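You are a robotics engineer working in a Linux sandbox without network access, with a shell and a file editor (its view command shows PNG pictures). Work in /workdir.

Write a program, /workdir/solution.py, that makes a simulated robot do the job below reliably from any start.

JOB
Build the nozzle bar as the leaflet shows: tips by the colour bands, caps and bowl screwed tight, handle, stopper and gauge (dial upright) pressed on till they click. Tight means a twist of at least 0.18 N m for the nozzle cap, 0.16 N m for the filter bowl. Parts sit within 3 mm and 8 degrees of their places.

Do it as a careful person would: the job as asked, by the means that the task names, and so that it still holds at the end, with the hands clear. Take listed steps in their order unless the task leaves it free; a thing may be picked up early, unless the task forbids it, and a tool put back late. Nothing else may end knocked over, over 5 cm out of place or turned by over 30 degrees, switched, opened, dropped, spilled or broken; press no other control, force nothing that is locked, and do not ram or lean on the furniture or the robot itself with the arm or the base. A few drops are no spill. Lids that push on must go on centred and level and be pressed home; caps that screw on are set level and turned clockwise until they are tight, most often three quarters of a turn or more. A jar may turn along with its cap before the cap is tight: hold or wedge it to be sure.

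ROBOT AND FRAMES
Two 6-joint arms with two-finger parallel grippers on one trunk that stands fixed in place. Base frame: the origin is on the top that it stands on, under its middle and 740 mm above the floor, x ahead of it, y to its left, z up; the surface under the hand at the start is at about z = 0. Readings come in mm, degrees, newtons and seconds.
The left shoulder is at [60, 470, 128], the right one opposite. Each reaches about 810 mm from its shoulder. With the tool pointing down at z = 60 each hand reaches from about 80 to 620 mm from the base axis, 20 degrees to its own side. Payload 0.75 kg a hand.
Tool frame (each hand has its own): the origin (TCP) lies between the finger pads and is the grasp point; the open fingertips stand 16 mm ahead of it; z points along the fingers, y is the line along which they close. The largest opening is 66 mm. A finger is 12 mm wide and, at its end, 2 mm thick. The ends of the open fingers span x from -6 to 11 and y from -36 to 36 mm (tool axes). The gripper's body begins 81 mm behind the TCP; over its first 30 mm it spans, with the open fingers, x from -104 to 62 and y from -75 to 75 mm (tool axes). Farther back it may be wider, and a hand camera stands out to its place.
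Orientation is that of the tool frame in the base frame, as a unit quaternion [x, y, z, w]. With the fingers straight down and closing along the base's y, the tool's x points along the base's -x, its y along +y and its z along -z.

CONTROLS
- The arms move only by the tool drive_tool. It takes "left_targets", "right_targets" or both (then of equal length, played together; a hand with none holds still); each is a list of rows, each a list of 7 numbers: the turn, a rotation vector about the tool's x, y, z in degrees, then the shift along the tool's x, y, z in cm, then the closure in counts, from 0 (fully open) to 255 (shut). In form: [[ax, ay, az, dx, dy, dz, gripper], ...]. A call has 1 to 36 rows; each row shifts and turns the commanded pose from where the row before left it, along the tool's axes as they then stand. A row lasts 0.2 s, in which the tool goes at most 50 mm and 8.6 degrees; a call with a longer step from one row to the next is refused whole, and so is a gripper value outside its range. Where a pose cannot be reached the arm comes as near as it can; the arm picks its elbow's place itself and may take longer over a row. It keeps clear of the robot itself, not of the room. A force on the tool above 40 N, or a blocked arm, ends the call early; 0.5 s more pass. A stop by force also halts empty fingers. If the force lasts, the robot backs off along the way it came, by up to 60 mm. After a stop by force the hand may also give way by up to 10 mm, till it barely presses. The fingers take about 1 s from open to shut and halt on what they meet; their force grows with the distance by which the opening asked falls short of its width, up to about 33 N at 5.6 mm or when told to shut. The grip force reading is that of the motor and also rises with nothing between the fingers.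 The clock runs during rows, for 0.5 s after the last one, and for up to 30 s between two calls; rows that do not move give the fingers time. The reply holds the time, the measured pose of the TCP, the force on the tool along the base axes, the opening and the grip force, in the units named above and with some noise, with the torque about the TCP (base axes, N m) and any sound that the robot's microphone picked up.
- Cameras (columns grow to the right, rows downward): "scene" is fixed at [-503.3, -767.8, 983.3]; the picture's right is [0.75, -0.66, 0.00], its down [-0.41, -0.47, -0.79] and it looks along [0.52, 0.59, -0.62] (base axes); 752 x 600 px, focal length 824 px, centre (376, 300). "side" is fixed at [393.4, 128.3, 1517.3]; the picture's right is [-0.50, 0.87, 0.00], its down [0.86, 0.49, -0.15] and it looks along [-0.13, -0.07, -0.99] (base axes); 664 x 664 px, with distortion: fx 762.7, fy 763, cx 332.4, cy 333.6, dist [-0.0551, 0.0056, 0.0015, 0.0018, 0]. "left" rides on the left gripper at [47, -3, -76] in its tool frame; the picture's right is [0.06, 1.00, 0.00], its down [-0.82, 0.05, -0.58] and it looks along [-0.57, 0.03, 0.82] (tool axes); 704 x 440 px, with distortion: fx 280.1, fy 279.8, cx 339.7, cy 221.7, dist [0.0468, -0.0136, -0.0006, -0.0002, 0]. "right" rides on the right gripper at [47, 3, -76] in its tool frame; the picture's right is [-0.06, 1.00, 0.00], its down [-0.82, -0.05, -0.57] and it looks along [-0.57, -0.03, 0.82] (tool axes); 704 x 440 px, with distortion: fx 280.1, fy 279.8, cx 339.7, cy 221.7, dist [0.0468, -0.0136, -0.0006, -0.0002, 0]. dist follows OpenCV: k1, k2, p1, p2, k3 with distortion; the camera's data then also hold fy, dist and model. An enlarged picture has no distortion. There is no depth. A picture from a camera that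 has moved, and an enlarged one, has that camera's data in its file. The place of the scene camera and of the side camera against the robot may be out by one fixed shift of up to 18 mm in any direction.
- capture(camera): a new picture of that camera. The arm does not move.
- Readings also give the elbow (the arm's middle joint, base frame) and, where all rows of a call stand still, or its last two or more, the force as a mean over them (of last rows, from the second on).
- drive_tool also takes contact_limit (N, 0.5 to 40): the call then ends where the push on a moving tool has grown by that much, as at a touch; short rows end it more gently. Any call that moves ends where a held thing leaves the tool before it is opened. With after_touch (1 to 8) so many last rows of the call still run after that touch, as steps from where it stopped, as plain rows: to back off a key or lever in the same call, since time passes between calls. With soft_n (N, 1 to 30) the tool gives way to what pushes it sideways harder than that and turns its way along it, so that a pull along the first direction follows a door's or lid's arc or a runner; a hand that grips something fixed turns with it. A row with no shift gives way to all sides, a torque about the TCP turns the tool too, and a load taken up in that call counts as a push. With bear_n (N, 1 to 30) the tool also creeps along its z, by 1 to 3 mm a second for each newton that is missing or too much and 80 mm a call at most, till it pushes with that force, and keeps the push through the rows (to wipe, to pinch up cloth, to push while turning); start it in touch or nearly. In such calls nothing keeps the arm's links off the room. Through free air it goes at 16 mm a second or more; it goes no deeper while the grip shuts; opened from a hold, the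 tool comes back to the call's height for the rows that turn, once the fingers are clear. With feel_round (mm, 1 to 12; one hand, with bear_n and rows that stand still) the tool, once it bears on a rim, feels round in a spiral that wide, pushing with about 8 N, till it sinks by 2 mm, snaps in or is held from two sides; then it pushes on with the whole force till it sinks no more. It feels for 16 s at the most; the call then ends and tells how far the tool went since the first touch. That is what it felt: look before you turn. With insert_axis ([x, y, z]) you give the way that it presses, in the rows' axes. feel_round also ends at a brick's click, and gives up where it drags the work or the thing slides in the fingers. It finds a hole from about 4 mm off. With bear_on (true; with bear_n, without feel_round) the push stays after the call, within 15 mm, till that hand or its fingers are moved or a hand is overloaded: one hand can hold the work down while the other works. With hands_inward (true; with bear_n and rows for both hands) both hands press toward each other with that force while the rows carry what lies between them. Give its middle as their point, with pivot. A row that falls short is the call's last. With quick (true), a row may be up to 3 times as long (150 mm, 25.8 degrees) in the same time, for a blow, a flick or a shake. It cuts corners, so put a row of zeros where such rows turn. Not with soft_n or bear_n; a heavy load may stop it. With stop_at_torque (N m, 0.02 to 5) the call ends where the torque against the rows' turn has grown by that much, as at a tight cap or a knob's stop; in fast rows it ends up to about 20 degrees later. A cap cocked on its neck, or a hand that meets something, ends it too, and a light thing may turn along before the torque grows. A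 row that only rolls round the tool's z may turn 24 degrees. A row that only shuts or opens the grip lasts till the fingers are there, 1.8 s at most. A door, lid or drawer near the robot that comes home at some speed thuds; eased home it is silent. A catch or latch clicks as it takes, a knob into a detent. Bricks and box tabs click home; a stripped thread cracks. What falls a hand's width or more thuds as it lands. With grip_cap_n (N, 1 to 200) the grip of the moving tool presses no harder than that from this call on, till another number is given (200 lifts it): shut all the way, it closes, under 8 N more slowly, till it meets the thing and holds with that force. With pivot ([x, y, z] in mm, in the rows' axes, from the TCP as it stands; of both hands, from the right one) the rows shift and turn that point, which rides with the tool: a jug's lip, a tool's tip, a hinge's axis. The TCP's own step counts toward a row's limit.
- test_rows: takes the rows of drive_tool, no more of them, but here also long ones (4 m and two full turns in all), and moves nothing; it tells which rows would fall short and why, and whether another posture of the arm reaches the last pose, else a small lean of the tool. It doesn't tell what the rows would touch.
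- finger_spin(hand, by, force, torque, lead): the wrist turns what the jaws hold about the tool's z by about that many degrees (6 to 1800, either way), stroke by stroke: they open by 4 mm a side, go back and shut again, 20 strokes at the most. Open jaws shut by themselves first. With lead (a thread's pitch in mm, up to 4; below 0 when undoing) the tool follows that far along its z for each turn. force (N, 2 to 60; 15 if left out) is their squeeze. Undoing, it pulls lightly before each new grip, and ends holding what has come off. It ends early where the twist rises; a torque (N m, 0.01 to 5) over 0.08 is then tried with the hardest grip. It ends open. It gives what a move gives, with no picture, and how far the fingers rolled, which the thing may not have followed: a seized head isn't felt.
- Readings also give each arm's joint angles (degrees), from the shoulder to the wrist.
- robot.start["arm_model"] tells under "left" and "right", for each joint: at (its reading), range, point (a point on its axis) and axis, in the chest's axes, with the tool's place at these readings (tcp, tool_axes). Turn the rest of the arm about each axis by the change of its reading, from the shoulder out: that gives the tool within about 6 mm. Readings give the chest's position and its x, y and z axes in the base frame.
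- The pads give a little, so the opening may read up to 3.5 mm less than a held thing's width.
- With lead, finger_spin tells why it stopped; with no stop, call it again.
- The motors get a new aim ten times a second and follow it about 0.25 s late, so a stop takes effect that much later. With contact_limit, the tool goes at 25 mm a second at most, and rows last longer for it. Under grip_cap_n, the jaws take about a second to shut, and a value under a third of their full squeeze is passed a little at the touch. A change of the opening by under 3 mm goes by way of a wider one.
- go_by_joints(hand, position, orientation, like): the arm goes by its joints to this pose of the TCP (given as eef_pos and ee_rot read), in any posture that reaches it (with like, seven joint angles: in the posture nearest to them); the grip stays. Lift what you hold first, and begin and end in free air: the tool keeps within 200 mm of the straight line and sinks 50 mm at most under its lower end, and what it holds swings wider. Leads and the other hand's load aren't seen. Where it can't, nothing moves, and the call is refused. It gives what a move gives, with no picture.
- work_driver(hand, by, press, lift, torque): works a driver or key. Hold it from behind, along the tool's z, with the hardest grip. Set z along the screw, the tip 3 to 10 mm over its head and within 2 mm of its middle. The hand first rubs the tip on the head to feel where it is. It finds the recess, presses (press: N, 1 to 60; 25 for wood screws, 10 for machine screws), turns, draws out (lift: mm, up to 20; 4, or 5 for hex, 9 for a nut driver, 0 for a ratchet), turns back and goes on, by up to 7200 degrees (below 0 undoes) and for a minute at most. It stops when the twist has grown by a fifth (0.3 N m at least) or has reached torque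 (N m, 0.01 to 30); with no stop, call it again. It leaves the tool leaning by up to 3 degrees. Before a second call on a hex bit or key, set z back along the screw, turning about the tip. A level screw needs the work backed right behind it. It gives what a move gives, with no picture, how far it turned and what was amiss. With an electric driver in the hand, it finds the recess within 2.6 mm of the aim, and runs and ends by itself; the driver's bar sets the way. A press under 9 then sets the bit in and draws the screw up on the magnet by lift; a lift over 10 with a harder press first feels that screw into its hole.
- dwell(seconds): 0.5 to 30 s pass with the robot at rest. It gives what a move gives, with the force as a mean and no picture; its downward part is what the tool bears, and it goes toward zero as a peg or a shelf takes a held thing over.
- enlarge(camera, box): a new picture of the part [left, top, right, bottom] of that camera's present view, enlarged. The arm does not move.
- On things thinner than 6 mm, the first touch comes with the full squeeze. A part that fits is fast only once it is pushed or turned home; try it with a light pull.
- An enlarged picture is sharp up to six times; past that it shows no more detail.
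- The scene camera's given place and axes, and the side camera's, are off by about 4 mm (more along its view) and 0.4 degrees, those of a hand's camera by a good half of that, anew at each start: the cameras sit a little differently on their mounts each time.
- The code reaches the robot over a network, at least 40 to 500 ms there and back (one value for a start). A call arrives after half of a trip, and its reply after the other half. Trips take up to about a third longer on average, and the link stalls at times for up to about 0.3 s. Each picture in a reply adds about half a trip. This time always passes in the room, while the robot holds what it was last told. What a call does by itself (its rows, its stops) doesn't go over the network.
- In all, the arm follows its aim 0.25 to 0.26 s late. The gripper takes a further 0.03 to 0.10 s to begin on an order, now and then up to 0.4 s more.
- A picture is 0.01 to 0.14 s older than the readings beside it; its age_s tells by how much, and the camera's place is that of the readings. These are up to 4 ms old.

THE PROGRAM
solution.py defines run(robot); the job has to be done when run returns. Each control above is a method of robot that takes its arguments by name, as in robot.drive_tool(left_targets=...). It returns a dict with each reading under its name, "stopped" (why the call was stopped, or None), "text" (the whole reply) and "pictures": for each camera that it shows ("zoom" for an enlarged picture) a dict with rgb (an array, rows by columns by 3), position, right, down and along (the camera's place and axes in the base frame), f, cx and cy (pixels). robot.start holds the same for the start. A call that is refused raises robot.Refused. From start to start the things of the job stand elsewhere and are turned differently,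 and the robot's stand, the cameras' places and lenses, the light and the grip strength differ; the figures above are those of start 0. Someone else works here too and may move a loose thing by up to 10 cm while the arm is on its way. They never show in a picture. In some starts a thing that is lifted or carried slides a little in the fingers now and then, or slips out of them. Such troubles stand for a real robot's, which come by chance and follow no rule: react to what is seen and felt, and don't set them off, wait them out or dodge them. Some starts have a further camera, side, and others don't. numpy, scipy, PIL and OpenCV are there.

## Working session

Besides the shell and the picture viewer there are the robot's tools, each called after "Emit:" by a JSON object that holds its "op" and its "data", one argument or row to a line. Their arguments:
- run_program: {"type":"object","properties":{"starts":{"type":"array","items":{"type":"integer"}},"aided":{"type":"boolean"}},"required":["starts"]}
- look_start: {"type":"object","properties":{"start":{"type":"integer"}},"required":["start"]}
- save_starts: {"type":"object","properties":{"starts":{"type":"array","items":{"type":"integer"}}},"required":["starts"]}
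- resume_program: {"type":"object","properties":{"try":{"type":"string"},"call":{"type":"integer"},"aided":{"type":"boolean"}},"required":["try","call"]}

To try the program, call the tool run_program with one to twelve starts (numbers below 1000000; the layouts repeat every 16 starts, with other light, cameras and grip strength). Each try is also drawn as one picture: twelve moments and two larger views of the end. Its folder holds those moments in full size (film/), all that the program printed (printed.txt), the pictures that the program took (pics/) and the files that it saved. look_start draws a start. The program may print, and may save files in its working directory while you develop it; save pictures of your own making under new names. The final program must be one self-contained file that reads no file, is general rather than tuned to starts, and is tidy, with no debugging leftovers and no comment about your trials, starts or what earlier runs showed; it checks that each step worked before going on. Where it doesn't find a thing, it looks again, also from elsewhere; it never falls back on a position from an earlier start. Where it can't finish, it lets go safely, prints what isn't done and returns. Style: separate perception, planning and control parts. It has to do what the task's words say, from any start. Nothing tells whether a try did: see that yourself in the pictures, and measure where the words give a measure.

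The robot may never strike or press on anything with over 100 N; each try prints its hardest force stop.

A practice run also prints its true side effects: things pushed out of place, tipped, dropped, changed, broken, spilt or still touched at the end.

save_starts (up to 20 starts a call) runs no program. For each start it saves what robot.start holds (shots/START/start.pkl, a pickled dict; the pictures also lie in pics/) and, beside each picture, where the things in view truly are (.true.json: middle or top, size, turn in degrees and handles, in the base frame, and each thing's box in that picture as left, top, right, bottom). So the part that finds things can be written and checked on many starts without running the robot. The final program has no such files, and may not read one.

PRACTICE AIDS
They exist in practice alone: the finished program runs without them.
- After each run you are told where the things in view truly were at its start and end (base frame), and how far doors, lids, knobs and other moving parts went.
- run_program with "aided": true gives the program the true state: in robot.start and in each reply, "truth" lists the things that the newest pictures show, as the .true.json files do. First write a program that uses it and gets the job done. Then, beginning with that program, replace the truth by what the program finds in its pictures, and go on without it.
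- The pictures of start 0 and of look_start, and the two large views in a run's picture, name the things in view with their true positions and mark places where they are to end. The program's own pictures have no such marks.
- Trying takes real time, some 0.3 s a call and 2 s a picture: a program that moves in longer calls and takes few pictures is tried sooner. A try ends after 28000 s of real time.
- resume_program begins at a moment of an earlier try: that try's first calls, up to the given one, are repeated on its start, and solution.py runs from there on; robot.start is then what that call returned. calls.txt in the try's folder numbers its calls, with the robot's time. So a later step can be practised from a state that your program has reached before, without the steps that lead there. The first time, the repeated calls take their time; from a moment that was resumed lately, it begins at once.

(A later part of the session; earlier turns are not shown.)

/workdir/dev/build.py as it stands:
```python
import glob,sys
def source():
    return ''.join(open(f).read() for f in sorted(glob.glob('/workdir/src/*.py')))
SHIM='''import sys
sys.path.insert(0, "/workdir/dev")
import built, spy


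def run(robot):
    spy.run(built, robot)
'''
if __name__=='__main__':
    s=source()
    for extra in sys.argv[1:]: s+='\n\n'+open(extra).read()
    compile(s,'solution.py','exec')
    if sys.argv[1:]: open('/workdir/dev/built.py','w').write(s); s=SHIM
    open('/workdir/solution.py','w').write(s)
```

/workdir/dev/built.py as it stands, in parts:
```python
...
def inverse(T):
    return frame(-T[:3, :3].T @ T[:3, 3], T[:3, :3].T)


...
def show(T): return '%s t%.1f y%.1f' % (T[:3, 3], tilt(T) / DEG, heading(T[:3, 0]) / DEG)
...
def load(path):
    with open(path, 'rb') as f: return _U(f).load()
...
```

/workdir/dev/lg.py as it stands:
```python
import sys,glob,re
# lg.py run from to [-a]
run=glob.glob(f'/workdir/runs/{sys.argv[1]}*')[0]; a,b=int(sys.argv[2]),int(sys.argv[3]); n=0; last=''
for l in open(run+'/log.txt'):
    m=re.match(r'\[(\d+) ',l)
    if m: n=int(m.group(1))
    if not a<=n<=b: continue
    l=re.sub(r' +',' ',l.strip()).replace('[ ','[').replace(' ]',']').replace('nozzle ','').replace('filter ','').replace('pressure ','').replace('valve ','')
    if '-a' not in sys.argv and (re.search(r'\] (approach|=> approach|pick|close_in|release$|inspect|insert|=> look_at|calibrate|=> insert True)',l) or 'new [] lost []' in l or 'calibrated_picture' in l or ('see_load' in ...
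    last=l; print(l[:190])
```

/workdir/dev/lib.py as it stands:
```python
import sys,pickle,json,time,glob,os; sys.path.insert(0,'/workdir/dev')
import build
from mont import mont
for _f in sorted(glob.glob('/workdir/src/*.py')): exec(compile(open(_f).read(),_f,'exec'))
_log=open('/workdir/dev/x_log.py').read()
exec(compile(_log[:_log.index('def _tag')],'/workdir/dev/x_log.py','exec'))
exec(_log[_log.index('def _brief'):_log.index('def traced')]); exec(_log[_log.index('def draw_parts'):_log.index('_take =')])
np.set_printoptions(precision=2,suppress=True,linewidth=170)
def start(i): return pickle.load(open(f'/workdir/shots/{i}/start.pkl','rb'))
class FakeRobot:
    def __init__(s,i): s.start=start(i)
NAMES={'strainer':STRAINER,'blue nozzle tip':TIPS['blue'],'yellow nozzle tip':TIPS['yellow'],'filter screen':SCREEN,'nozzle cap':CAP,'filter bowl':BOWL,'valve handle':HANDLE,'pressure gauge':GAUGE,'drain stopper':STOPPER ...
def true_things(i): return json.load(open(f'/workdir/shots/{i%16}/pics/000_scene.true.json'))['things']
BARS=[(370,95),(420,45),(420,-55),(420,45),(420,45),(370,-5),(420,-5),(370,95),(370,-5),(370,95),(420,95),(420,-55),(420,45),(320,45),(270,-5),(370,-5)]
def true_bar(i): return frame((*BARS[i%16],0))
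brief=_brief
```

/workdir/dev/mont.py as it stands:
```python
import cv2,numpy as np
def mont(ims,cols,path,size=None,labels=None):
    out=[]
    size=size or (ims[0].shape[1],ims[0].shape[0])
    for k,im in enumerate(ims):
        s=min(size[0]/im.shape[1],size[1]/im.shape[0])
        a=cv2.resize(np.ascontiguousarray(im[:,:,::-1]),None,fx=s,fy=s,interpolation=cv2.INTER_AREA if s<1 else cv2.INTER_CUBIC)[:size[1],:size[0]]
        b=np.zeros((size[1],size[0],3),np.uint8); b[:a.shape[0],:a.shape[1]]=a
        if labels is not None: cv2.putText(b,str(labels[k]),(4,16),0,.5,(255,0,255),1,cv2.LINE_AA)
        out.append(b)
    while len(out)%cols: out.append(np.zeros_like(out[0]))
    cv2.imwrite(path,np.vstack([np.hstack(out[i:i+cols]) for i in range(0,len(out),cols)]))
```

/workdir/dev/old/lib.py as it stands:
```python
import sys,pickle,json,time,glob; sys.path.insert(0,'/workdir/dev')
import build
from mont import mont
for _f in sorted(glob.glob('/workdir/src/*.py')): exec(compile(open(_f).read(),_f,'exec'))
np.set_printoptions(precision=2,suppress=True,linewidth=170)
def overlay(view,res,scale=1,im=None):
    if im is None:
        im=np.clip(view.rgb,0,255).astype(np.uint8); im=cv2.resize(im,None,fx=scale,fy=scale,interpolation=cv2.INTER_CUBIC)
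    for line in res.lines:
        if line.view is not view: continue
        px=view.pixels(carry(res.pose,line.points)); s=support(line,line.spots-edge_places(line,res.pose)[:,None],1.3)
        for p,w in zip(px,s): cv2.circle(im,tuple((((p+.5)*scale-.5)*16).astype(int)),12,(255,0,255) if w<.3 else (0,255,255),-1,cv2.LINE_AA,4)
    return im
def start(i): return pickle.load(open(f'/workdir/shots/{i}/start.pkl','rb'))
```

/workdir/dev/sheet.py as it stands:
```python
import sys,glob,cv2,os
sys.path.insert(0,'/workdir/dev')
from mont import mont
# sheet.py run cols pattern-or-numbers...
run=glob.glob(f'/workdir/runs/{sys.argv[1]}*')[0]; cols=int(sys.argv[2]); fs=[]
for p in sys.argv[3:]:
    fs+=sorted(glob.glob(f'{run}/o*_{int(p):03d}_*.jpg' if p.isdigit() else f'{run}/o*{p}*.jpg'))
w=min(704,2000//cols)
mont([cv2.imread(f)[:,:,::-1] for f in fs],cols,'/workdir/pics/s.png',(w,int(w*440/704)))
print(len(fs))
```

```bash
cd /workdir; ls -d runs/023*; python3 dev/lg.py '023*37' 795 900 | head -70
```

```text
runs/023_start32
runs/023_start33
runs/023_start37
runs/023_start38
runs/023_start41
runs/023_start43
runs/023_start45
runs/023_start46
[795 1247] fit 391_see_load score 0.32 n 126 chg [0.1 0.3 -0.1 0.6 -0.4 -0.1]
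[795 1247] fit 393_sight_socket score 0.26 n 366 chg [1.7 0.3 0.3 -0.2 -0.6 -0.]
[795 1247] press right
[796 1248] shift F [-1.2 -1. 12.5] z 88.5 open 17.3 heard: snap
[797 1250] shift F [-0.7 -1.1 6.9] z 88.5 open 17.3 heard: snap
[797 1250] => press True
[799 1253] => release stopper@[372.2 -239.1 54.5] t2.6 y-68.1
[800 1253] fit 394_inspect score 0.39 n 464 chg [2.3 1.1 0. -0. -1. -0.]
[800 1253] fit 395_inspect score 0.41 n 145 chg [0.1 -0. -1.1 0.4 -0.6 0.]
[800 1253] fit 396_inspect score 0.44 n 140 chg [-0.4 -0.5 0.8 0.5 -0.1 0.]
[800 1253] ==== ADVANCE gauge try 1
[800 1253] choose_grasp G(right lean0 w44 o59 c0.1)
[800 1253] move right [249.4 4. 92.3] t179.2 y-141.8 None
[804 1259] examine 399 gauge@[264.5 21.8 3.5] t34.6 y-38.7 moved [8.6 6.4 -2.9] True
[804 1259] choose_grasp G(right lean4 w44 o59 c1.9)
[804 1259] move right [222.2 1.8 80.3] t149.0 y-154.7 None
[807 1264] examine 402 gauge@[247.7 9.7 5.8] t0.2 y-0.1 moved [-6.6 -7.2 5.8] True
[807 1264] choose_grasp G(right lean0 w44 o59 c0.0)
[807 1264] move right [249. 9.5 95.8] t180.0 y173.7 None
[810 1270] examine 405 None moved None
gauge: the gauge isn't where it was
[810 1270] recover gauge
[812 1274] look_at [248.8 2.3 0.] 170
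[813 1279] move left [237.6 21.8 170.] t180.0 y120.0 None
[816 1284] stock 407 0.8s 6 new ['gauge@[245.7 7.3 0.2] t0.1 y-7.2'] lost []
[816 1284] ==== ADVANCE gauge try 2
[816 1284] choose_grasp G(right lean0 w44 o59 c0.1)
[817 1290] move right [246.3 8.8 90.2] t180.0 y-111.3 None
[821 1295] examine 410 gauge@[249.1 31.3 3.9] t32.8 y-15.4 moved [3.2 9.2 -2.3] True
[821 1295] choose_grasp G(right lean2 w44 o59 c1.4)
[821 1295] move right [241.7 -14. 81.3] t149.0 y-99.2 None
[824 1301] examine 413 None moved None
gauge: the gauge isn't where it was
[824 1301] recover gauge
[826 1306] look_at [245.8 7.3 0.] 170
[827 1310] move left [234.5 26.8 170.] t180.0 y120.0 None
[829 1314] ==== ADVANCE gauge try 3
[829 1314] look_at [330. 200. 0.] 200 None
[829 1314] move left [304. 215. 200.] t180.0 y150.0 None
[831 1318] look_at [330. -200. 0.] 200 None
[832 1321] move right [304. -215. 200.] t180.0 y-150.0 None
[834 1324] look_at [130. 200. 0.] 200 None
[835 1327] move left [115. 226. 200.] t180.0 y120.0 None
[837 1331] look_at [130. -200. 0.] 200 None
[838 1335] move right [115. -226. 200.] t180.0 y-120.0 None
[840 1338] look_at [530. 200. 0.] 200 None
[841 1342] move left [504. 215. 200.] t180.0 y150.0 None
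[843 1346] look_at [530. -200. 0.] 200 None
[844 1350] move right [504. -215. 200.] t180.0 y-150.0 None
[846 1353] look_at [330. 470. 0.] 200 None
[847 1357] move left [300. 470. 200.] t180.0 y180.0 None
[849 1358] look_at [130. 470. 0.] 200 None
[849 1358] move left [156. 485. 200.] t180.0 y30.0 None
[851 1365] look_at [330. -470. 0.] 200 None
[852 1372] move right [300. -470. 200.] t180.0 y180.0 None
[854 1374] look_at [130. -470. 0.] 200 None
[854 1374] move right [156. -485. 200.] t180.0 y-30.0 None
[856 1381] look_at [530. 470. 0.] 200 None
[857 1388] move left [500. 470. 200.] t180.0 y180.0 None
[859 1390] look_at [530. -470. 0.] 200 None
[860 1394] move right [500. -470. 200.] t180.0 y180.0 None
[862 1397] look_at [200. 0. 0.] 150 [1. 0. 0.]
[862 1397] move right [217.5 -0. 150.] t180.0 y-0.0 None
[864 1405] look_at [340. 0. 0.] 150 [1. 0. 0.]
[864 1405] move right [355.2 -8.7 150.] t180.0 y-30.0 None
[866 1408] look_at [200. 180. 0.] 150 [1. 0. 0.]
[867 1415] move left [217.5 180. 150.] t180.0 y-0.0 None
[869 1423] look_at [60. 0. 0.] 150 [1. 0. 0.]
[869 1423] move left [75.4 30.4 147.1] t165.0 y-29.2 None
[871 1426] look_at [200. -180. 0.] 150 [1. 0. 0.]
```

```bash
cd /workdir; python3 dev/sheet.py '023*37' 3 398 399 402 405 407 410 413
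```

```text
7
```

View /workdir/pics/s.png

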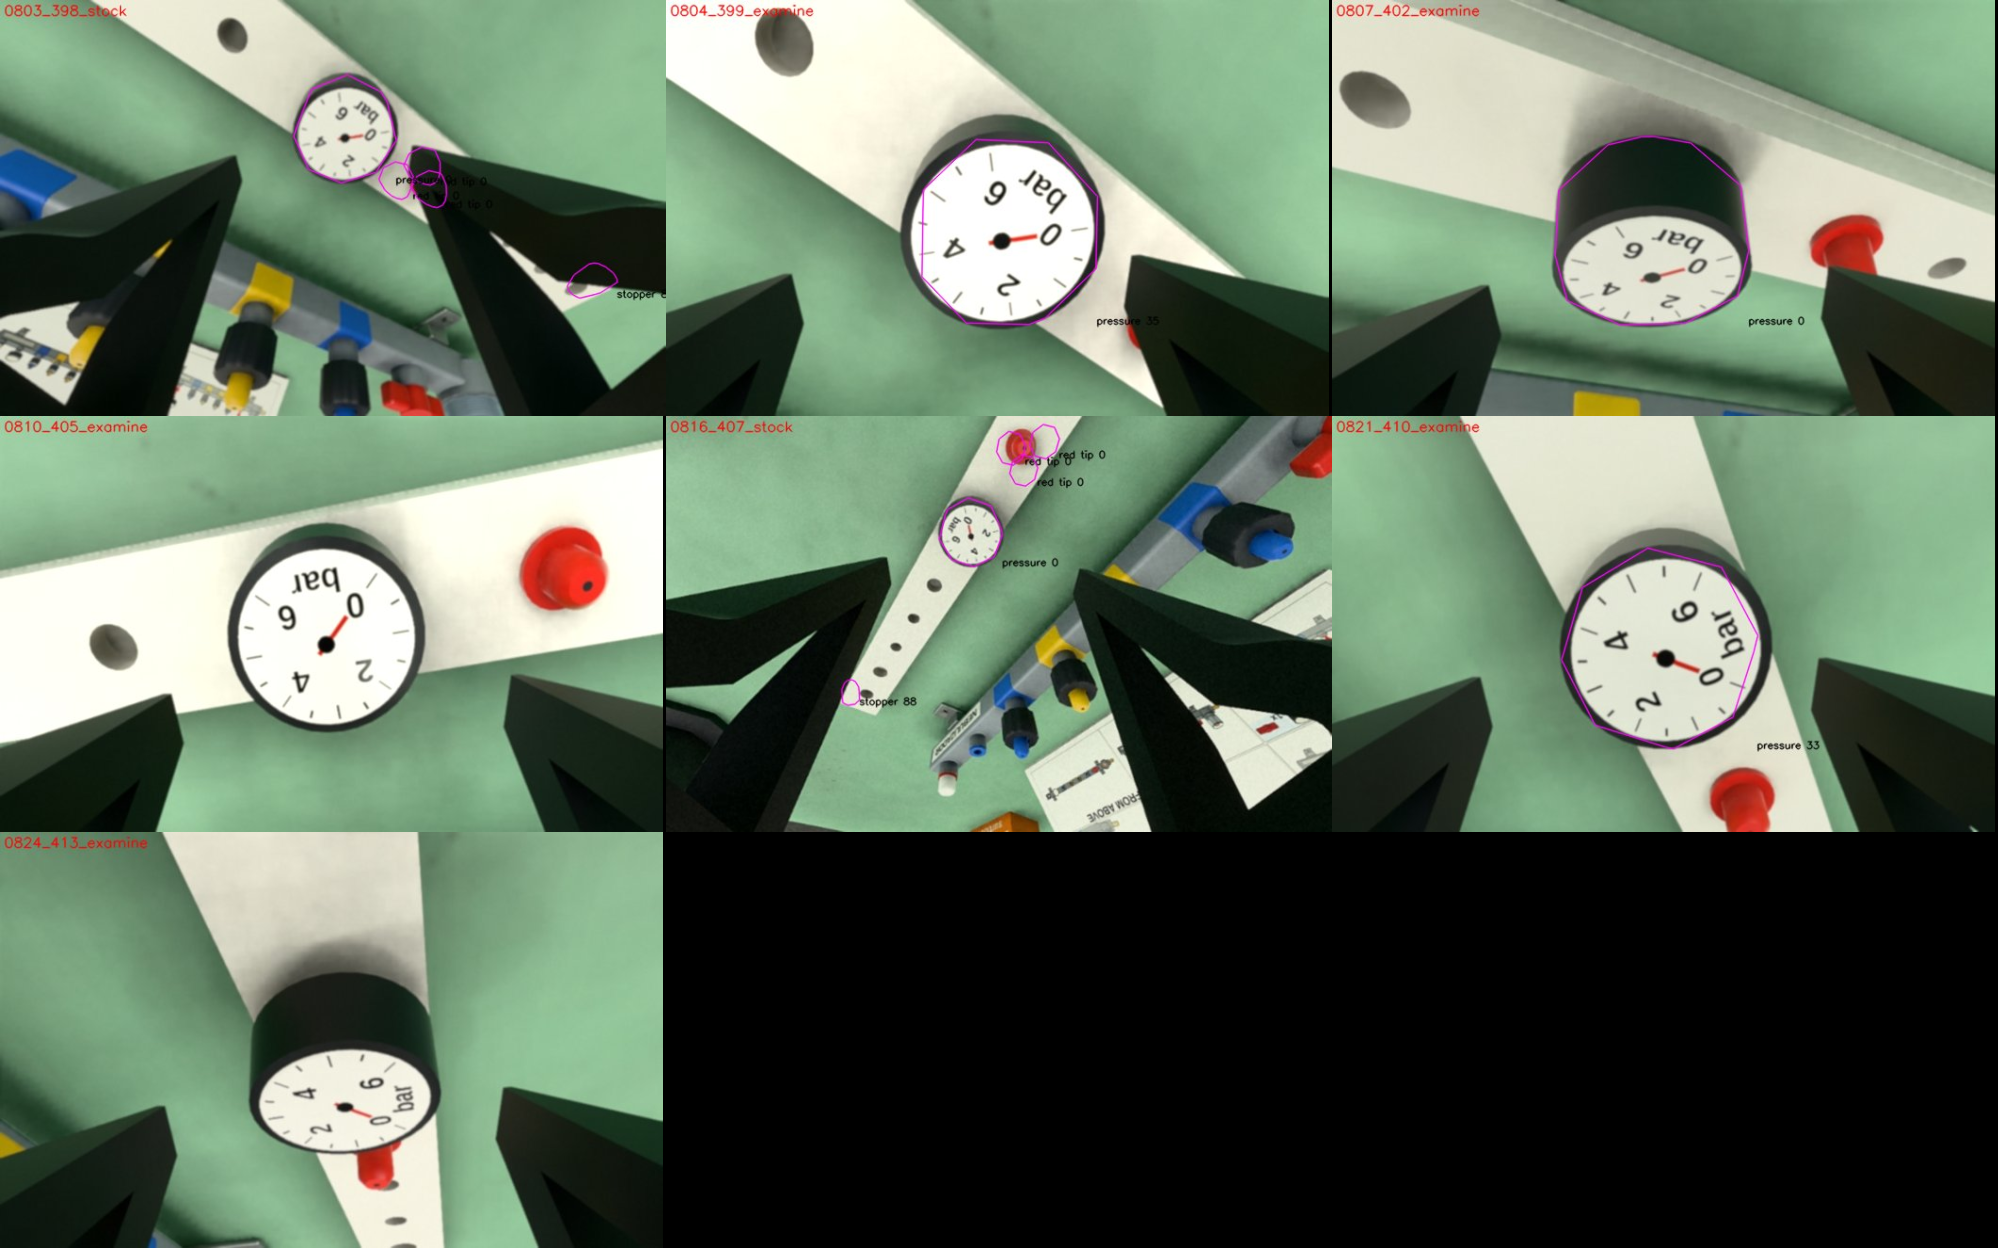

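```bash
cd /workdir; cat dev/t_rec.py dev/t_exam.py dev/t_stock.py; python3 - <<'E'
import json
for t in json.load(open('/workdir/shots/5/pics/000_scene.true.json'))['things']:
    print({k:v for k,v in t.items() if k not in('box',)})
E
```

```text
from lib import *
import lib
_refit=refit
def dbg(view,part,others,shift=2.5):
    r=_refit(view,part,others,shift); p=Part(part.kind,r.pose); pa=Patch(view,p.middle,2*HANDLE.reach+8,others)
    print('    try',brief(part),'->',show(r.pose),'score %.2f n %d'%(r.score,r.count),'gain %.0f share %.2f'%pa.gain(p),'spill %.2f'%pa.spill(p)); return r
lib.refit=dbg
for f in sys.argv[1:]:
    w,view,part,r=load(glob.glob(f'../runs/{f}*.pkl')[0])
    print(f,brief(part),brief(r))
    w.loose=[p for p in w.loose if np.linalg.norm(p.middle-part.middle)>25]
    t=time.time(); found=recognise(view,view.pixels(part.middle),[k for k in KINDS if k.paint==part.kind.paint],w.solids(),w.rack,True); print('  rec',brief(found),time.time()-t)
from lib import *
# re-run examine on all logged close-ups, compare with what was found then
for pat in sys.argv[1:]:
  for f in sorted(glob.glob(f'../runs/{pat}/f*_examine.pkl')):
    try: w,view,part,r=load(f)
    except Exception as e: print(f,e); continue
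    w.loose=[p for p in w.loose if p is not r and p is not part]
    if part.kind is STOPPER and w.in_pocket(part): continue
    t=time.time(); n=recognise(view,view.pixels(part.middle),[k for k in KINDS if k.paint==part.kind.paint],w.solids(),w.rack,True); t=time.time()-t
    same=(n is None and r is None) or (n and r and n.kind is r.kind and np.linalg.norm(n.middle-r.middle)<1.5 and angle_between(n.pose[:3,2],r.pose[:3,2])<8*DEG)
    if not same or t>2: print(f[8:],brief(part),'| old',brief(r),'| new',brief(n),'%.1fs'%t)
from t_det import *
for d in sorted(glob.glob('../runs/01[56]_*')):
    i,w,views=prep(d); w.mirages=[]; t0=time.time(); P=[]
    for v in views:
        w.take_stock(v); f=pocket_is_filled(v,w.rack,w.solids(loose=False)); P.append('-' if f is None else 'FT'[f])
    out=[];seen=[]
    for p in w.loose:
        m,t=match(i,w,p); seen.append(t)
        if p.kind is TIPS['red'] and np.hypot(*(m[:2]-np.add(BARS[i%16],(-125,70))))<10: continue
        if not t or abs(t['tilt']-tilt(p.pose)/DEG)>8 or np.linalg.norm(m-t['centre'])>5: out.append('%s %s %s t%.0f d%.0f'%('ERR' if t else 'extra',p.kind.name,m.round(),tilt(p.pose)/DEG,p.seen_from))
    print(i,'%.0fs'%(time.time()-t0),''.join(P),out,'MISSING',[(t['name'],t['centre']) for t in true_things(i) if t not in seen],flush=True)
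{'name': 'strainer', 'centre': [154.0, 159.0, 16.0], 'size': [20.0, 20.0, 32.0], 'yaw': 98.0, 'tilt': 0, 'foot_top_z': [0.0, 32.0]}
{'name': 'strainer', 'centre': [327.0, 317.0, 16.0], 'size': [20.0, 20.0, 32.0], 'yaw': -120.0, 'tilt': 0, 'foot_top_z': [0.0, 32.0]}
{'name': 'strainer', 'centre': [186.0, -163.0, 16.0], 'size': [20.0, 20.0, 32.0], 'yaw': 49.0, 'tilt': 0, 'foot_top_z': [0.0, 32.0]}
{'name': 'strainer', 'centre': [410.0, 10.0, 16.0], 'size': [20.0, 20.0, 32.0], 'yaw': -6.0, 'tilt': 0, 'foot_top_z': [0.0, 32.0]}
{'name': 'blue nozzle tip', 'centre': [201.0, 180.0, 13.0], 'size': [20.0, 20.0, 25.0], 'yaw': 101.0, 'tilt': 0, 'foot_top_z': [0.0, 25.0]}
{'name': 'blue nozzle tip', 'centre': [286.0, -148.0, 13.0], 'size': [20.0, 20.0, 25.0], 'yaw': -12.0, 'tilt': 0, 'foot_top_z': [0.0, 25.0]}
{'name': 'yellow nozzle tip', 'centre': [203.0, 90.0, 13.0], 'size': [20.0, 20.0, 25.0], 'yaw': -61.0, 'tilt': 0, 'foot_top_z': [0.0, 25.0]}
{'name': 'yellow nozzle tip', 'centre': [179.0, -120.0, 13.0], 'size': [20.0, 20.0, 25.0], 'yaw': -126.0, 'tilt': 0, 'foot_top_z': [0.0, 25.0]}
{'name': 'filter screen', 'centre': [418.0, 105.0, 29.0], 'size': [24.0, 24.0, 58.0], 'yaw': 166.0, 'tilt': 0, 'foot_top_z': [0.0, 58.0]}
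{'name': 'nozzle cap', 'centre': [67.0, 255.0, 12.0], 'size': [32.0, 32.0, 24.0], 'yaw': -31.0, 'tilt': 0, 'foot_top_z': [0.0, 24.0]}
{'name': 'nozzle cap', 'centre': [197.0, 357.0, 12.0], 'size': [32.0, 32.0, 24.0], 'yaw': -28.0, 'tilt': 0, 'foot_top_z': [0.0, 24.0]}
{'name': 'nozzle cap', 'centre': [113.0, -182.0, 12.0], 'size': [32.0, 32.0, 24.0], 'yaw': -66.0, 'tilt': 0, 'foot_top_z': [0.0, 24.0]}
{'name': 'nozzle cap', 'centre': [389.0, -443.0, 12.0], 'size': [32.0, 32.0, 24.0], 'yaw': -144.0, 'tilt': 0, 'foot_top_z': [0.0, 24.0]}
{'name': 'filter bowl', 'centre': [475.0, 425.0, 30.0], 'size': [50.0, 50.0, 60.0], 'yaw': -1.0, 'tilt': 0, 'foot_top_z': [0.0, 61.0]}
{'name': 'valve handle', 'centre': [367.0, -323.0, 8.0], 'size': [56.0, 22.0, 16.0], 'yaw': 127.0, 'tilt': 0, 'foot_top_z': [0.0, 16.0]}
{'name': 'pressure gauge', 'centre': [245.0, 5.0, 26.0], 'size': [44.0, 44.0, 40.0], 'yaw': -90.0, 'tilt': 0, 'foot_top_z': [6.0, 46.0]}
```

```bash
cd /workdir/dev; python3 t_rec.py '023_start37/f*_399_ex' '023_start37/f*_405_ex' '023_start37/f*_413_ex' '023_start45/f*_088_ex' '023_start45/f*_096_ex'; cd ..; python3 dev/sheet.py '023*45' 3 087 088 095 096; grep -n "rack" runs/023_start37/log.txt | head
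```

```text
023_start37/f*_399_ex pressure gauge@[245.57  10.67   2.88] t0.4 y-11.6 pressure gauge@[264.45  21.78   3.49] t34.6 y-38.7
    try pressure gauge@[246.23  11.21   0.  ] t0.0 y0.0 -> [246.25  11.07   1.94] t0.5 y-3.5 score 0.26 n 306 gain 179 share 0.65 spill 0.01
    try pressure gauge@[246.73  11.52   0.  ] t0.5 y-3.5 -> [246.    11.04   1.8 ] t1.1 y-0.5 score 0.26 n 309 gain 177 share 0.64 spill 0.01
    try pressure gauge@[268.2   34.6    2.71] t50.0 y-135.0 -> [262.52  25.73   1.73] t34.1 y-138.5 score 0.26 n 273 gain 179 share 0.65 spill 0.07
    try pressure gauge@[263.31  26.5   -1.  ] t34.1 y-138.5 -> [262.94  22.89   0.67] t30.3 y-143.6 score 0.32 n 220 gain 171 share 0.62 spill 0.04
    try pressure gauge@[275.38  14.7    2.71] t50.0 y180.0 -> [268.59  20.92   3.88] t42.3 y-175.0 score 0.27 n 262 gain 162 share 0.58 spill 0.06
    try pressure gauge@[269.54  21.75   0.78] t42.3 y-175.0 -> [264.73  21.68   3.48] t35.0 y-172.5 score 0.30 n 277 gain 179 share 0.63 spill 0.02
    try pressure gauge@[248.08  46.6    2.71] t50.0 y-90.0 -> [248.25  44.38   1.65] t44.7 y-91.8 score 0.19 n 261 gain 143 share 0.53 spill 0.16
    try pressure gauge@[248.32  44.48   1.36] t44.7 y-91.8 -> [245.98  41.21  -0.48] t39.7 y-90.6 score 0.19 n 268 gain 151 share 0.55 spill 0.15
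  rec pressure gauge@[264.73  21.68   3.48] t35.0 y-172.5 0.49646520614624023
023_start37/f*_405_ex pressure gauge@[247.65   9.69   5.79] t0.2 y-0.1 None
    try pressure gauge@[246.26   7.19   0.  ] t0.0 y0.0 -> [246.79   8.17   0.77] t0.2 y-3.3 score 0.21 n 293 gain 173 share 0.63 spill 0.00
    try pressure gauge@[247.02   8.12   0.  ] t0.2 y-3.3 -> [246.72   8.2    0.78] t0.4 y0.3 score 0.22 n 292 gain 171 share 0.62 spill 0.00
    try pressure gauge@[274.09   4.79   2.71] t50.0 y180.0 -> [271.12  10.19   5.51] t45.2 y-179.5 score 0.26 n 260 gain 148 share 0.53 spill 0.03
    try pressure gauge@[272.56   9.94   1.48] t45.2 y-179.5 -> [267.4    9.51   0.78] t33.7 y-172.3 score 0.13 n 280 gain 161 share 0.58 spill 0.01
    try pressure gauge@[268.61 -11.74   2.71] t50.0 y135.0 -> [263.12  -0.18   5.01] t32.0 y140.4 score 0.38 n 284 gain 169 share 0.60 spill 0.00
    try pressure gauge@[265.31  -0.72  -1.38] t32.0 y140.4 -> [264.79   0.02   1.51] t32.4 y132.8 score 0.24 n 279 gain 160 share 0.57 spill 0.01
  rec None 0.36121702194213867
023_start37/f*_413_ex pressure gauge@[249.06  31.27   3.91] t32.8 y-15.4 None
    try pressure gauge@[244.17  18.36   0.  ] t0.0 y0.0 -> [243.63  13.36   6.15] t0.4 y-3.8 score 0.59 n 332 gain 185 share 0.78 spill 0.05
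    try pressure gauge@[244.64  20.22   0.  ] t0.4 y-3.8 -> [244.8   20.39   2.06] t1.3 y-7.1 score 0.17 n 315 gain 173 share 0.74 spill 0.14
    try pressure gauge@[242.47  16.94  22.  ] t90.0 y-90.0 -> [243.44  17.67  20.92] t87.5 y-90.6 score 0.03 n 306 gain 148 share 0.54 spill 0.11
    try pressure gauge@[243.41  17.48  21.14] t87.5 y-90.6 -> [243.76  17.82  20.75] t87.5 y-91.5 score 0.03 n 305 gain 148 share 0.54 spill 0.12
    try pressure gauge@[252.29  14.87  22.  ] t90.0 y-112.5 -> [251.42  15.54  21.68] t88.5 y-113.3 score 0.03 n 307 gain 131 share 0.48 spill 0.12
    try pressure gauge@[251.46  15.73  21.46] t88.5 y-113.3 -> [249.81  16.43  21.61] t88.6 y-111.2 score 0.03 n 304 gain 133 share 0.48 spill 0.11
    try pressure gauge@[237.08  60.6    2.71] t50.0 y-67.5 -> [234.02  60.82   4.42] t42.6 y-65.3 score 0.07 n 259 gain 146 share 0.56 spill 0.35
    try pressure gauge@[234.44  65.8    0.84] t42.6 y-65.3 -> [236.47  64.82  -1.41] t38.2 y-68.0 score 0.09 n 249 gain 165 share 0.63 spill 0.33
    try pressure gauge@[232.64  15.96  22.  ] t90.0 y-67.5 -> [232.71  16.85  20.57] t88.2 y-69.9 score 0.03 n 303 gain 127 share 0.48 spill 0.09
    try pressure gauge@[232.63  16.14  21.36] t88.2 y-69.9 -> [233.95  16.41  20.92] t87.5 y-72.2 score 0.04 n 299 gain 133 share 0.50 spill 0.09
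    try pressure gauge@[265.82  54.04   2.71] t50.0 y-135.0 -> [269.05  52.4    2.68] t54.5 y-136.1 score 0.11 n 245 gain 147 share 0.56 spill 0.34
    try pressure gauge@[268.7   50.81   3.95] t54.5 y-136.1 -> [268.64  50.12   3.69] t53.9 y-134.4 score 0.12 n 251 gain 137 share 0.51 spill 0.30
    try pressure gauge@[258.78  10.53  22.  ] t90.0 y-135.0 -> [258.85  10.37  20.15] t88.0 y-134.3 score 0.03 n 310 gain 101 share 0.40 spill 0.11
    try pressure gauge@[258.66   9.37  21.29] t88.0 y-134.3 -> [257.77   9.5   20.29] t86.5 y-133.7 score 0.03 n 307 gain 95 share 0.38 spill 0.09
  rec None 0.7623233795166016
023_start45/f*_088_ex strainer@[284.38  98.01   0.02] t0.2 y0.0 None
    try strainer@[286.27  98.19   0.  ] t0.0 y0.0 -> [285.1   98.38   0.61] t0.2 y0.0 score 0.23 n 165 gain 36 share 0.61 spill 0.00
    try strainer@[285.37  98.39   0.  ] t0.2 y0.0 -> [285.13  98.36   0.66] t0.2 y0.0 score 0.23 n 165 gain 36 share 0.61 spill 0.00
    try strainer@[302.56 128.15   7.24] t84.0 y-112.5 -> [303.13 126.78   6.9 ] t82.5 y-113.2 score 0.05 n 119 gain 32 share 0.54 spill 0.13
    try strainer@[303.17 126.79   6.83] t82.5 y-113.2 -> [302.88 126.44   6.28] t80.7 y-113.2 score 0.06 n 122 gain 31 share 0.54 spill 0.11
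    try strainer@[296.06 133.48   7.24] t84.0 y-90.0 -> [294.93 136.57   8.08] t90.5 y82.8 score 0.05 n 120 gain 24 share 0.37 spill 0.21
    try strainer@[294.46 136.41   9.06] t90.5 y82.8 -> [294.43 136.64   9.23] t91.1 y84.7 score 0.06 n 111 gain 24 share 0.36 spill 0.21
    try strainer@[312.18  79.59   7.24] t84.0 y135.0 -> [310.62  81.66   5.72] t79.6 y134.3 score 0.10 n 113 gain 30 share 0.60 spill 0.00
    try strainer@[310.46  81.66   6.03] t79.6 y134.3 -> [310.94  83.43   5.51] t75.7 y136.0 score 0.12 n 108 gain 31 share 0.63 spill 0.00
    try strainer@[320.01  87.1    7.24] t84.0 y157.5 -> [315.95  89.33   4.47] t78.8 y154.2 score 0.11 n 106 gain 34 share 0.68 spill 0.01
    try strainer@[315.25  89.33   5.8 ] t78.8 y154.2 -> [315.73  91.05   5.24] t75.9 y156.8 score 0.13 n 103 gain 36 share 0.72 spill 0.00
    try strainer@[318.96 109.92   7.24] t84.0 y-157.5 -> [316.43 106.91   4.68] t79.5 y-156.5 score 0.11 n 106 gain 33 share 0.64 spill 0.00
    try strainer@[315.74 106.87   6.  ] t79.5 y-156.5 -> [315.98 106.62   5.75] t79.0 y-156.8 score 0.11 n 103 gain 32 share 0.64 spill 0.00
    try strainer@[323.16  97.62   7.24] t84.0 y180.0 -> [318.4  100.26   3.69] t79.8 y-177.1 score 0.11 n 104 gain 33 share 0.72 spill 0.02
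    try strainer@[317.14 100.21   6.09] t79.8 y-177.1 -> [316.71 100.89   4.2 ] t72.7 y-175.8 score 0.14 n 98 gain 35 share 0.77 spill 0.00
    try strainer@[305.6   67.76   7.24] t84.0 y112.5 -> [305.18  67.36   7.53] t83.4 y108.3 score 0.04 n 91 gain 22 share 0.48 spill 0.28
    try strainer@[305.42  67.32   7.06] t83.4 y108.3 -> [305.57  66.92   7.14] t81.6 y105.9 score 0.05 n 82 gain 14 share 0.33 spill 0.37
    try strainer@[312.79 119.05   7.24] t84.0 y-135.0 -> [313.18 115.03   7.33] t84.2 y-139.0 score 0.08 n 107 gain 31 share 0.64 spill 0.00
    try strainer@[313.2  115.03   7.29] t84.2 y-139.0 -> [313.35 114.65   7.8 ] t84.1 y-139.9 score 0.08 n 106 gain 31 share 0.65 spill 0.00
  rec None 0.6932930946350098
023_start45/f*_096_ex strainer@[284.54  98.58  -0.18] t0.0 y-0.0 None
    try strainer@[284.47  98.58   0.  ] t0.0 y0.0 -> [284.41  98.02   1.17] t0.6 y0.0 score 0.24 n 168 gain 38 share 0.62 spill 0.00
    try strainer@[284.91  98.03   0.  ] t0.6 y0.0 -> [284.16  98.05   1.19] t1.1 y0.1 score 0.24 n 170 gain 38 share 0.62 spill 0.00
    try strainer@[302.78 126.66   7.24] t84.0 y-112.5 -> [302.96 125.93   6.99] t83.5 y-112.9 score 0.06 n 121 gain 30 share 0.54 spill 0.13
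    try strainer@[302.9  125.92   7.1 ] t83.5 y-112.9 -> [302.89 125.65   6.8 ] t82.4 y-113.1 score 0.06 n 121 gain 31 share 0.54 spill 0.12
    try strainer@[296.07 134.06   7.24] t84.0 y-90.0 -> [294.81 135.42   7.43] t86.0 y-87.9 score 0.04 n 113 gain 26 share 0.43 spill 0.28
    try strainer@[294.64 135.37   7.79] t86.0 y-87.9 -> [294.23 135.6    8.52] t88.6 y-84.0 score 0.03 n 101 gain 23 share 0.42 spill 0.21
    try strainer@[319.21 108.37   7.24] t84.0 y-157.5 -> [316.44 105.93   4.38] t79.3 y-157.2 score 0.11 n 107 gain 32 share 0.63 spill 0.00
    try strainer@[315.63 105.89   5.95] t79.3 y-157.2 -> [316.17 105.15   5.56] t79.1 y-158.2 score 0.11 n 107 gain 31 share 0.64 spill 0.01
    try strainer@[320.07  87.67   7.24] t84.0 y157.5 -> [316.91  90.19   5.27] t81.0 y158.8 score 0.09 n 110 gain 35 share 0.72 spill 0.00
    try strainer@[316.31  90.2    6.42] t81.0 y158.8 -> [315.82  91.31   5.31] t76.1 y160.3 score 0.13 n 106 gain 36 share 0.72 spill 0.00
    try strainer@[323.21  98.2    7.24] t84.0 y180.0 -> [318.16  99.44   3.57] t79.5 y-177.0 score 0.09 n 114 gain 33 share 0.71 spill 0.02
    try strainer@[316.89  99.41   6.  ] t79.5 y-177.0 -> [317.07  99.47   4.11] t74.6 y-177.4 score 0.13 n 98 gain 36 share 0.74 spill 0.00
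    try strainer@[312.25  80.16   7.24] t84.0 y135.0 -> [310.91  82.53   5.61] t77.7 y135.3 score 0.12 n 111 gain 30 share 0.61 spill 0.00
    try strainer@[310.97  82.53   5.51] t77.7 y135.3 -> [310.83  83.1    5.29] t75.1 y136.2 score 0.13 n 109 gain 30 share 0.60 spill 0.01
    try strainer@[313.03 117.52   7.24] t84.0 y-135.0 -> [312.42 114.92   6.91] t84.1 y-137.2 score 0.08 n 111 gain 30 share 0.60 spill 0.00
    try strainer@[312.24 114.9    7.26] t84.1 y-137.2 -> [312.46 114.72   7.48] t84.4 y-137.5 score 0.08 n 111 gain 29 share 0.60 spill 0.00
    try strainer@[303.5   68.31   7.24] t84.0 y112.5 -> [303.63  69.04   7.3 ] t84.3 y113.1 score 0.05 n 118 gain 26 share 0.48 spill 0.21
    try strainer@[303.62  69.04   7.33] t84.3 y113.1 -> [303.58  69.19   7.34] t84.0 y113.3 score 0.05 n 118 gain 26 share 0.48 spill 0.21
  rec None 0.7059330940246582
4
```

View /workdir/pics/s.png

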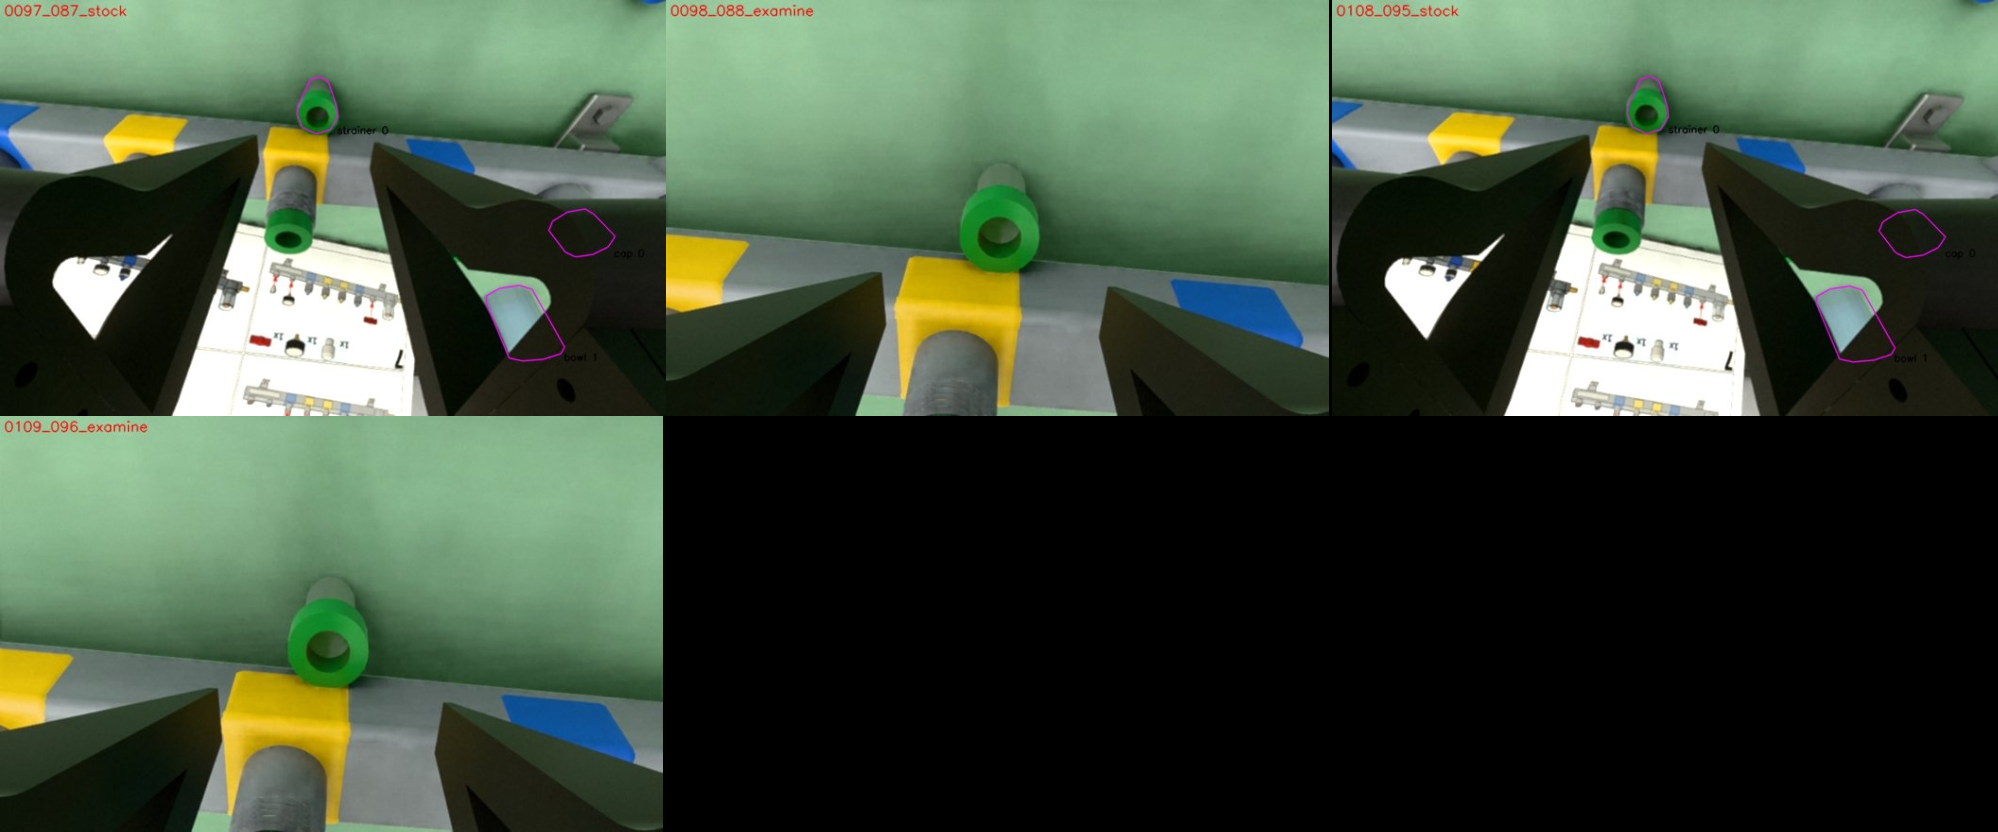

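```bash
cd /workdir/dev; cat > t_rack.py <<'E'
from lib import *
for d in sorted(glob.glob('../runs/02[123]_*')):
    cks=sorted(glob.glob(d+'/ck*.pkl'))
    if not cks: continue
    try: j=load(cks[0])
    except Exception as e: print(d,e); continue
    w=j.world
    print(d[8:],'bar',show(w.bar),'rack in bar',show(inverse(w.bar)@w.rack),'leaf',show(inverse(w.bar)@w.leaflet))
E
python3 t_rack.py; cd ..; python3 dev/lg.py '023*37' 0 45 -a | head -70
```

```text
022_start1 bar [420.  45.   0.] t0.0 y0.0 rack in bar [-125.37    5.36    0.  ] t0.0 y0.0 leaf [116.69 -15.29   0.  ] t0.0 y-13.2
022_start20 bar [430.  70.   0.] t0.0 y0.0 rack in bar [-125.31    5.52    0.  ] t0.0 y0.0 leaf [142.64 -70.58   0.  ] t0.0 y-4.6
023_start32 bar [370.  95.   0.] t0.0 y0.0 rack in bar [-125.93    5.27    0.  ] t0.0 y-0.1 leaf [136.15 -28.8    0.  ] t0.0 y-0.3
023_start37 bar [370.   0.   0.] t0.0 y0.0 rack in bar [ 5.85 25.    0.  ] t0.0 y0.3 leaf [160.37 -56.3    0.  ] t0.0 y-3.0
023_start38 bar [420.   0.   0.] t0.0 y1.5 rack in bar [-125.91    4.49    0.  ] t0.0 y-0.2 leaf [  79.08 -138.16    0.  ] t0.0 y19.0
023_start41 bar [365.  90.   0.] t0.0 y0.0 rack in bar [-125.51    4.55    0.  ] t0.0 y0.0 leaf [158.04 -11.58   0.  ] t0.0 y4.6
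023_start43 bar [405. -50.   0.] t0.0 y1.5 rack in bar [-125.95    5.17    0.  ] t0.0 y-0.2 leaf [160.45  10.53   0.  ] t0.0 y-0.9
023_start45 bar [310.  55.   0.] t0.0 y0.0 rack in bar [-126.11    5.1     0.  ] t0.0 y0.0 leaf [ 77.02 -53.23   0.  ] t0.0 y-12.5
023_start46 bar [260. -20.   0.] t0.0 y0.0 rack in bar [-125.8     4.55    0.  ] t0.0 y-0.1 leaf [120.54  95.74   0.  ] t0.0 y-1.5
[0 0] survey
[3 4] fit 001_find_mount score 0.73 n 214 chg [2.6 -0.9 -3.6 -0. -0.1 0.]
[4 6] find_mount left [44.2 -1.4 -71.6]
[7 10] fit 002_find_mount score 0.74 n 197 chg [2. 2.6 -6. -0.1 -0.1 0.2]
[8 12] find_mount right [44.7 1.7 -69.2]
[10 12] first_sight left [370. 0. 0.] t0.0 y0.0
[12 15] fit 003_first_sight score 0.54 n 336 chg [16.6 -0.1 1.6 1.1 -2.8 -0.3]
[12 15] fit 004_first_sight score 0.50 n 339 chg [0.4 -10.5 2.2 0.8 -2.2 0.9]
[12 15] calibrate left base [2.3 5.2 0.1] t0.0 y0.1 off [-0.3 -0.2 -0. 2.7 0.7 0.1]
[13 19] => first_sight View
[13 19] first_sight right [370. 0. 0.] t0.0 y0.0
[15 21] fit 005_first_sight score 0.41 n 345 chg [24.5 -22.4 -4.6 -1.9 -2.2 -2.4]
[15 21] calibrate right base [1.1 1.4 0.1] t0.0 y0.2 off [0.4 -0.3 -0.3 2.6 -0. -1.6]
[16 24] => first_sight View
[16 24] move left [350. 110. 170.] t180.0 y120.0 None
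[18 28] fit 006_calibrated_picture score 0.45 n 746 chg [-0.6 -3.7 -0.4 0.6 -0.8 0.2]
[18 28] calibrate left base [2.9 7.2 0.2] t0.0 y0.4 off [-1. -0. -0.2 3.4 0.6 -1.2]
[18 28] move left [350. 200. 160.] t180.0 y-90.0 None
[20 35] fit 007_calibrated_picture score 0.47 n 349 chg [-1.9 1.5 -2. 0.1 0.6 0.]
[20 35] calibrate left base [2.8 7.2 0.1] t0.0 y0.4 off [-1. -0.1 -0.2 3.3 0.5 -1.1]
[20 35] move left [290. 440. 260.] t180.0 y180.0
[21 40] move right [350. -110. 170.] t180.0 y-120.0 None
[23 43] fit 008_calibrated_picture score 0.45 n 809 chg [-2.4 5.3 -1. -0.1 -0.4 -0.1]
[23 43] calibrate right base [1.3 2.3 0.2] t0.0 y-0.1 off [-0.4 -0.4 -0.3 2.9 0.1 -2.9]
[23 43] move right [350. -200. 160.] t180.0 y90.0 None
[25 50] fit 009_calibrated_picture score 0.41 n 428 chg [-0.2 -2. -1.4 -0.3 -0.3 0.1]
[25 50] calibrate right base [2.6 0.4 0.2] t0.0 y-0.0 off [-0.2 -0.3 -0.5 3.1 0.1 -2.5]
[25 50] fit 010_fit_level score 0.14 n 177 chg [5. -0.5 0.1 0. -0.1 -0.6]
[25 50] fit 011_fit_level score 0.36 n 139 chg [1. 0. 0. 0. -0. 0.3]
[25 50] fit 012_fit_level score 0.16 n 190 chg [4. -0.1 0.4 -0.1 -0. 0.4]
[25 50] fit 013_fit_level score 0.03 n 60 chg [2.9 0.1 0.1 -0. 0. 0.5]
[25 50] fit 014_fit_level score 0.05 n 249 chg [-0.1 0.1 -0.8 -0. -0. 0.3]
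[25 50] fit 015_fit_level score 0.36 n 140 chg [0.1 0. 0. 0. -0. 0.]
[25 50] fit 016_fit_level score 0.17 n 255 chg [2.4 -0. 0.3 -0. -0.1 -0.1]
[25 50] fit 017_fit_level score 0.02 n 60 chg [1.3 0. 0.3 -0. 0. 0.2]
[25 50] fit 018_fit_level score 0.79 n 77 chg [-1. -2.3 1.6 -0.2 -0. -0.4]
[25 50] fit 019_fit_level score 0.00 n 0 chg [0. 0. 0. 0. 0. 0.]
[25 50] fit 020_fit_level score 0.76 n 102 chg [-0.6 7.5 0.1 0. -0. -0.]
[25 50] fit 021_fit_level score 0.64 n 118 chg [-0.3 0. -0. -0. 0. 0.]
[25 50] fit 022_fit_level score 0.79 n 77 chg [0.3 -2.6 1.7 -0.2 -0. -0.4]
[25 50] fit 023_fit_level score 0.01 n 26 chg [-0. 1. 0. -0. -0. 0.]
[25 50] fit 024_fit_level score 0.76 n 103 chg [0.2 5.3 0.8 0.1 -0. 0.]
[25 50] fit 025_fit_level score 0.61 n 129 chg [1. -2.3 0.2 -0. -0. 0.]
[25 50] stock 026 1.2s 6 new ['gauge@[242.8 5.5 0.8] t0.3 y7.5', 'cap@[389.2 -441.8 0.6] t0.1 y-0.0', 'strainer@[410.1 14.5 -0.] t0.0 y-0.0', 'screen@[418.6 109.7 -0.6] t0.2 y-0.1', 'red tip
[25 50] stock 027 1.0s 11 new ['cap@[63. 261.2 0.4] t0.0 y0.0', 'blue tip@[198. 185.8 -0.5] t0.1 y-0.0', 'bowl@[473.1 428.9 -0.3] t0.1 y0.6', 'strainer@[152.2 165. 0.6] t0.2 y-0.0', 'straine
[25 50] stock 028 0.8s 11 new [] lost []
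[25 50] stock 029 0.8s 15 new ['cap@[112.2 -178.7 -0.4] t0.0 y-0.0', 'blue tip@[285.9 -144. 0.] t0.1 y-0.0', 'strainer@[186.4 -159.6 -0.7] t0.2 y-0.0', 'handle@[367.8 -320.4 -0.5] t0.1 y36.4
[25 50] look_at [530. 470. 0.] 200 None
[25 50] move right [290. -440. 260.] t180.0 y180.0
[26 59] move left [500. 470. 200.] t180.0 y180.0 None
[28 62] fit 030_calibrated_picture score 0.00 n 0 chg [0. 0. 0. 0. 0. 0.]
[28 62] stock 031 0.6s 15 new [] lost []
[28 62] look_at [330. 470. 0.] 200 None
[28 62] move left [300. 470. 200.] t180.0 y180.0 None
[30 65] fit 032_calibrated_picture score 0.46 n 122 chg [-0.2 0.7 -0.8 0.1 -0. -0.2]
[30 65] stock 033 0.5s 15 new [] lost []
[30 65] look_at [130. 470. 0.] 200 None
[30 65] move left [156. 485. 200.] t180.0 y30.0 None
[32 72] fit 034_calibrated_picture score 0.00 n 0 chg [0. 0. 0. 0. 0. 0.]
[32 72] stock 035 0.2s 16 new ['cap@[193.7 358.7 0.2] t0.1 y-0.0'] lost []
[32 72] look_at [130. 200. 0.] 200 None
[32 72] move left [156. 185. 200.] t180.0 y-30.0 None
[34 76] fit 036_calibrated_picture score 0.00 n 0 chg [0. 0. 0. 0. 0. 0.]
[34 76] stock 037 0.3s 16 new [] lost []
[34 76] look_at [330. 200. 0.] 200 None
[34 76] move left [360. 200. 200.] t180.0 y-0.0 None
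[36 79] fit 038_calibrated_picture score 0.45 n 640 chg [-2.9 -1.7 1.6 -0.4 0.4 -0.]
[36 79] calibrate left base [2.8 7.9 0.2] t0.0 y0.3 off [-0.8 -0. -0.3 3.2 0.5 -1.]
[36 79] stock 039 0.7s 17 new ['yellow tip@[199.9 93.2 0.4] t0.1 y0.0'] lost []
[36 79] look_at [530. 200. 0.] 200 None
```

```bash
cd /workdir; python3 dev/sheet.py '023*37' 3 003 005 006 007 008 009 010 011 012
```

```text
9
```

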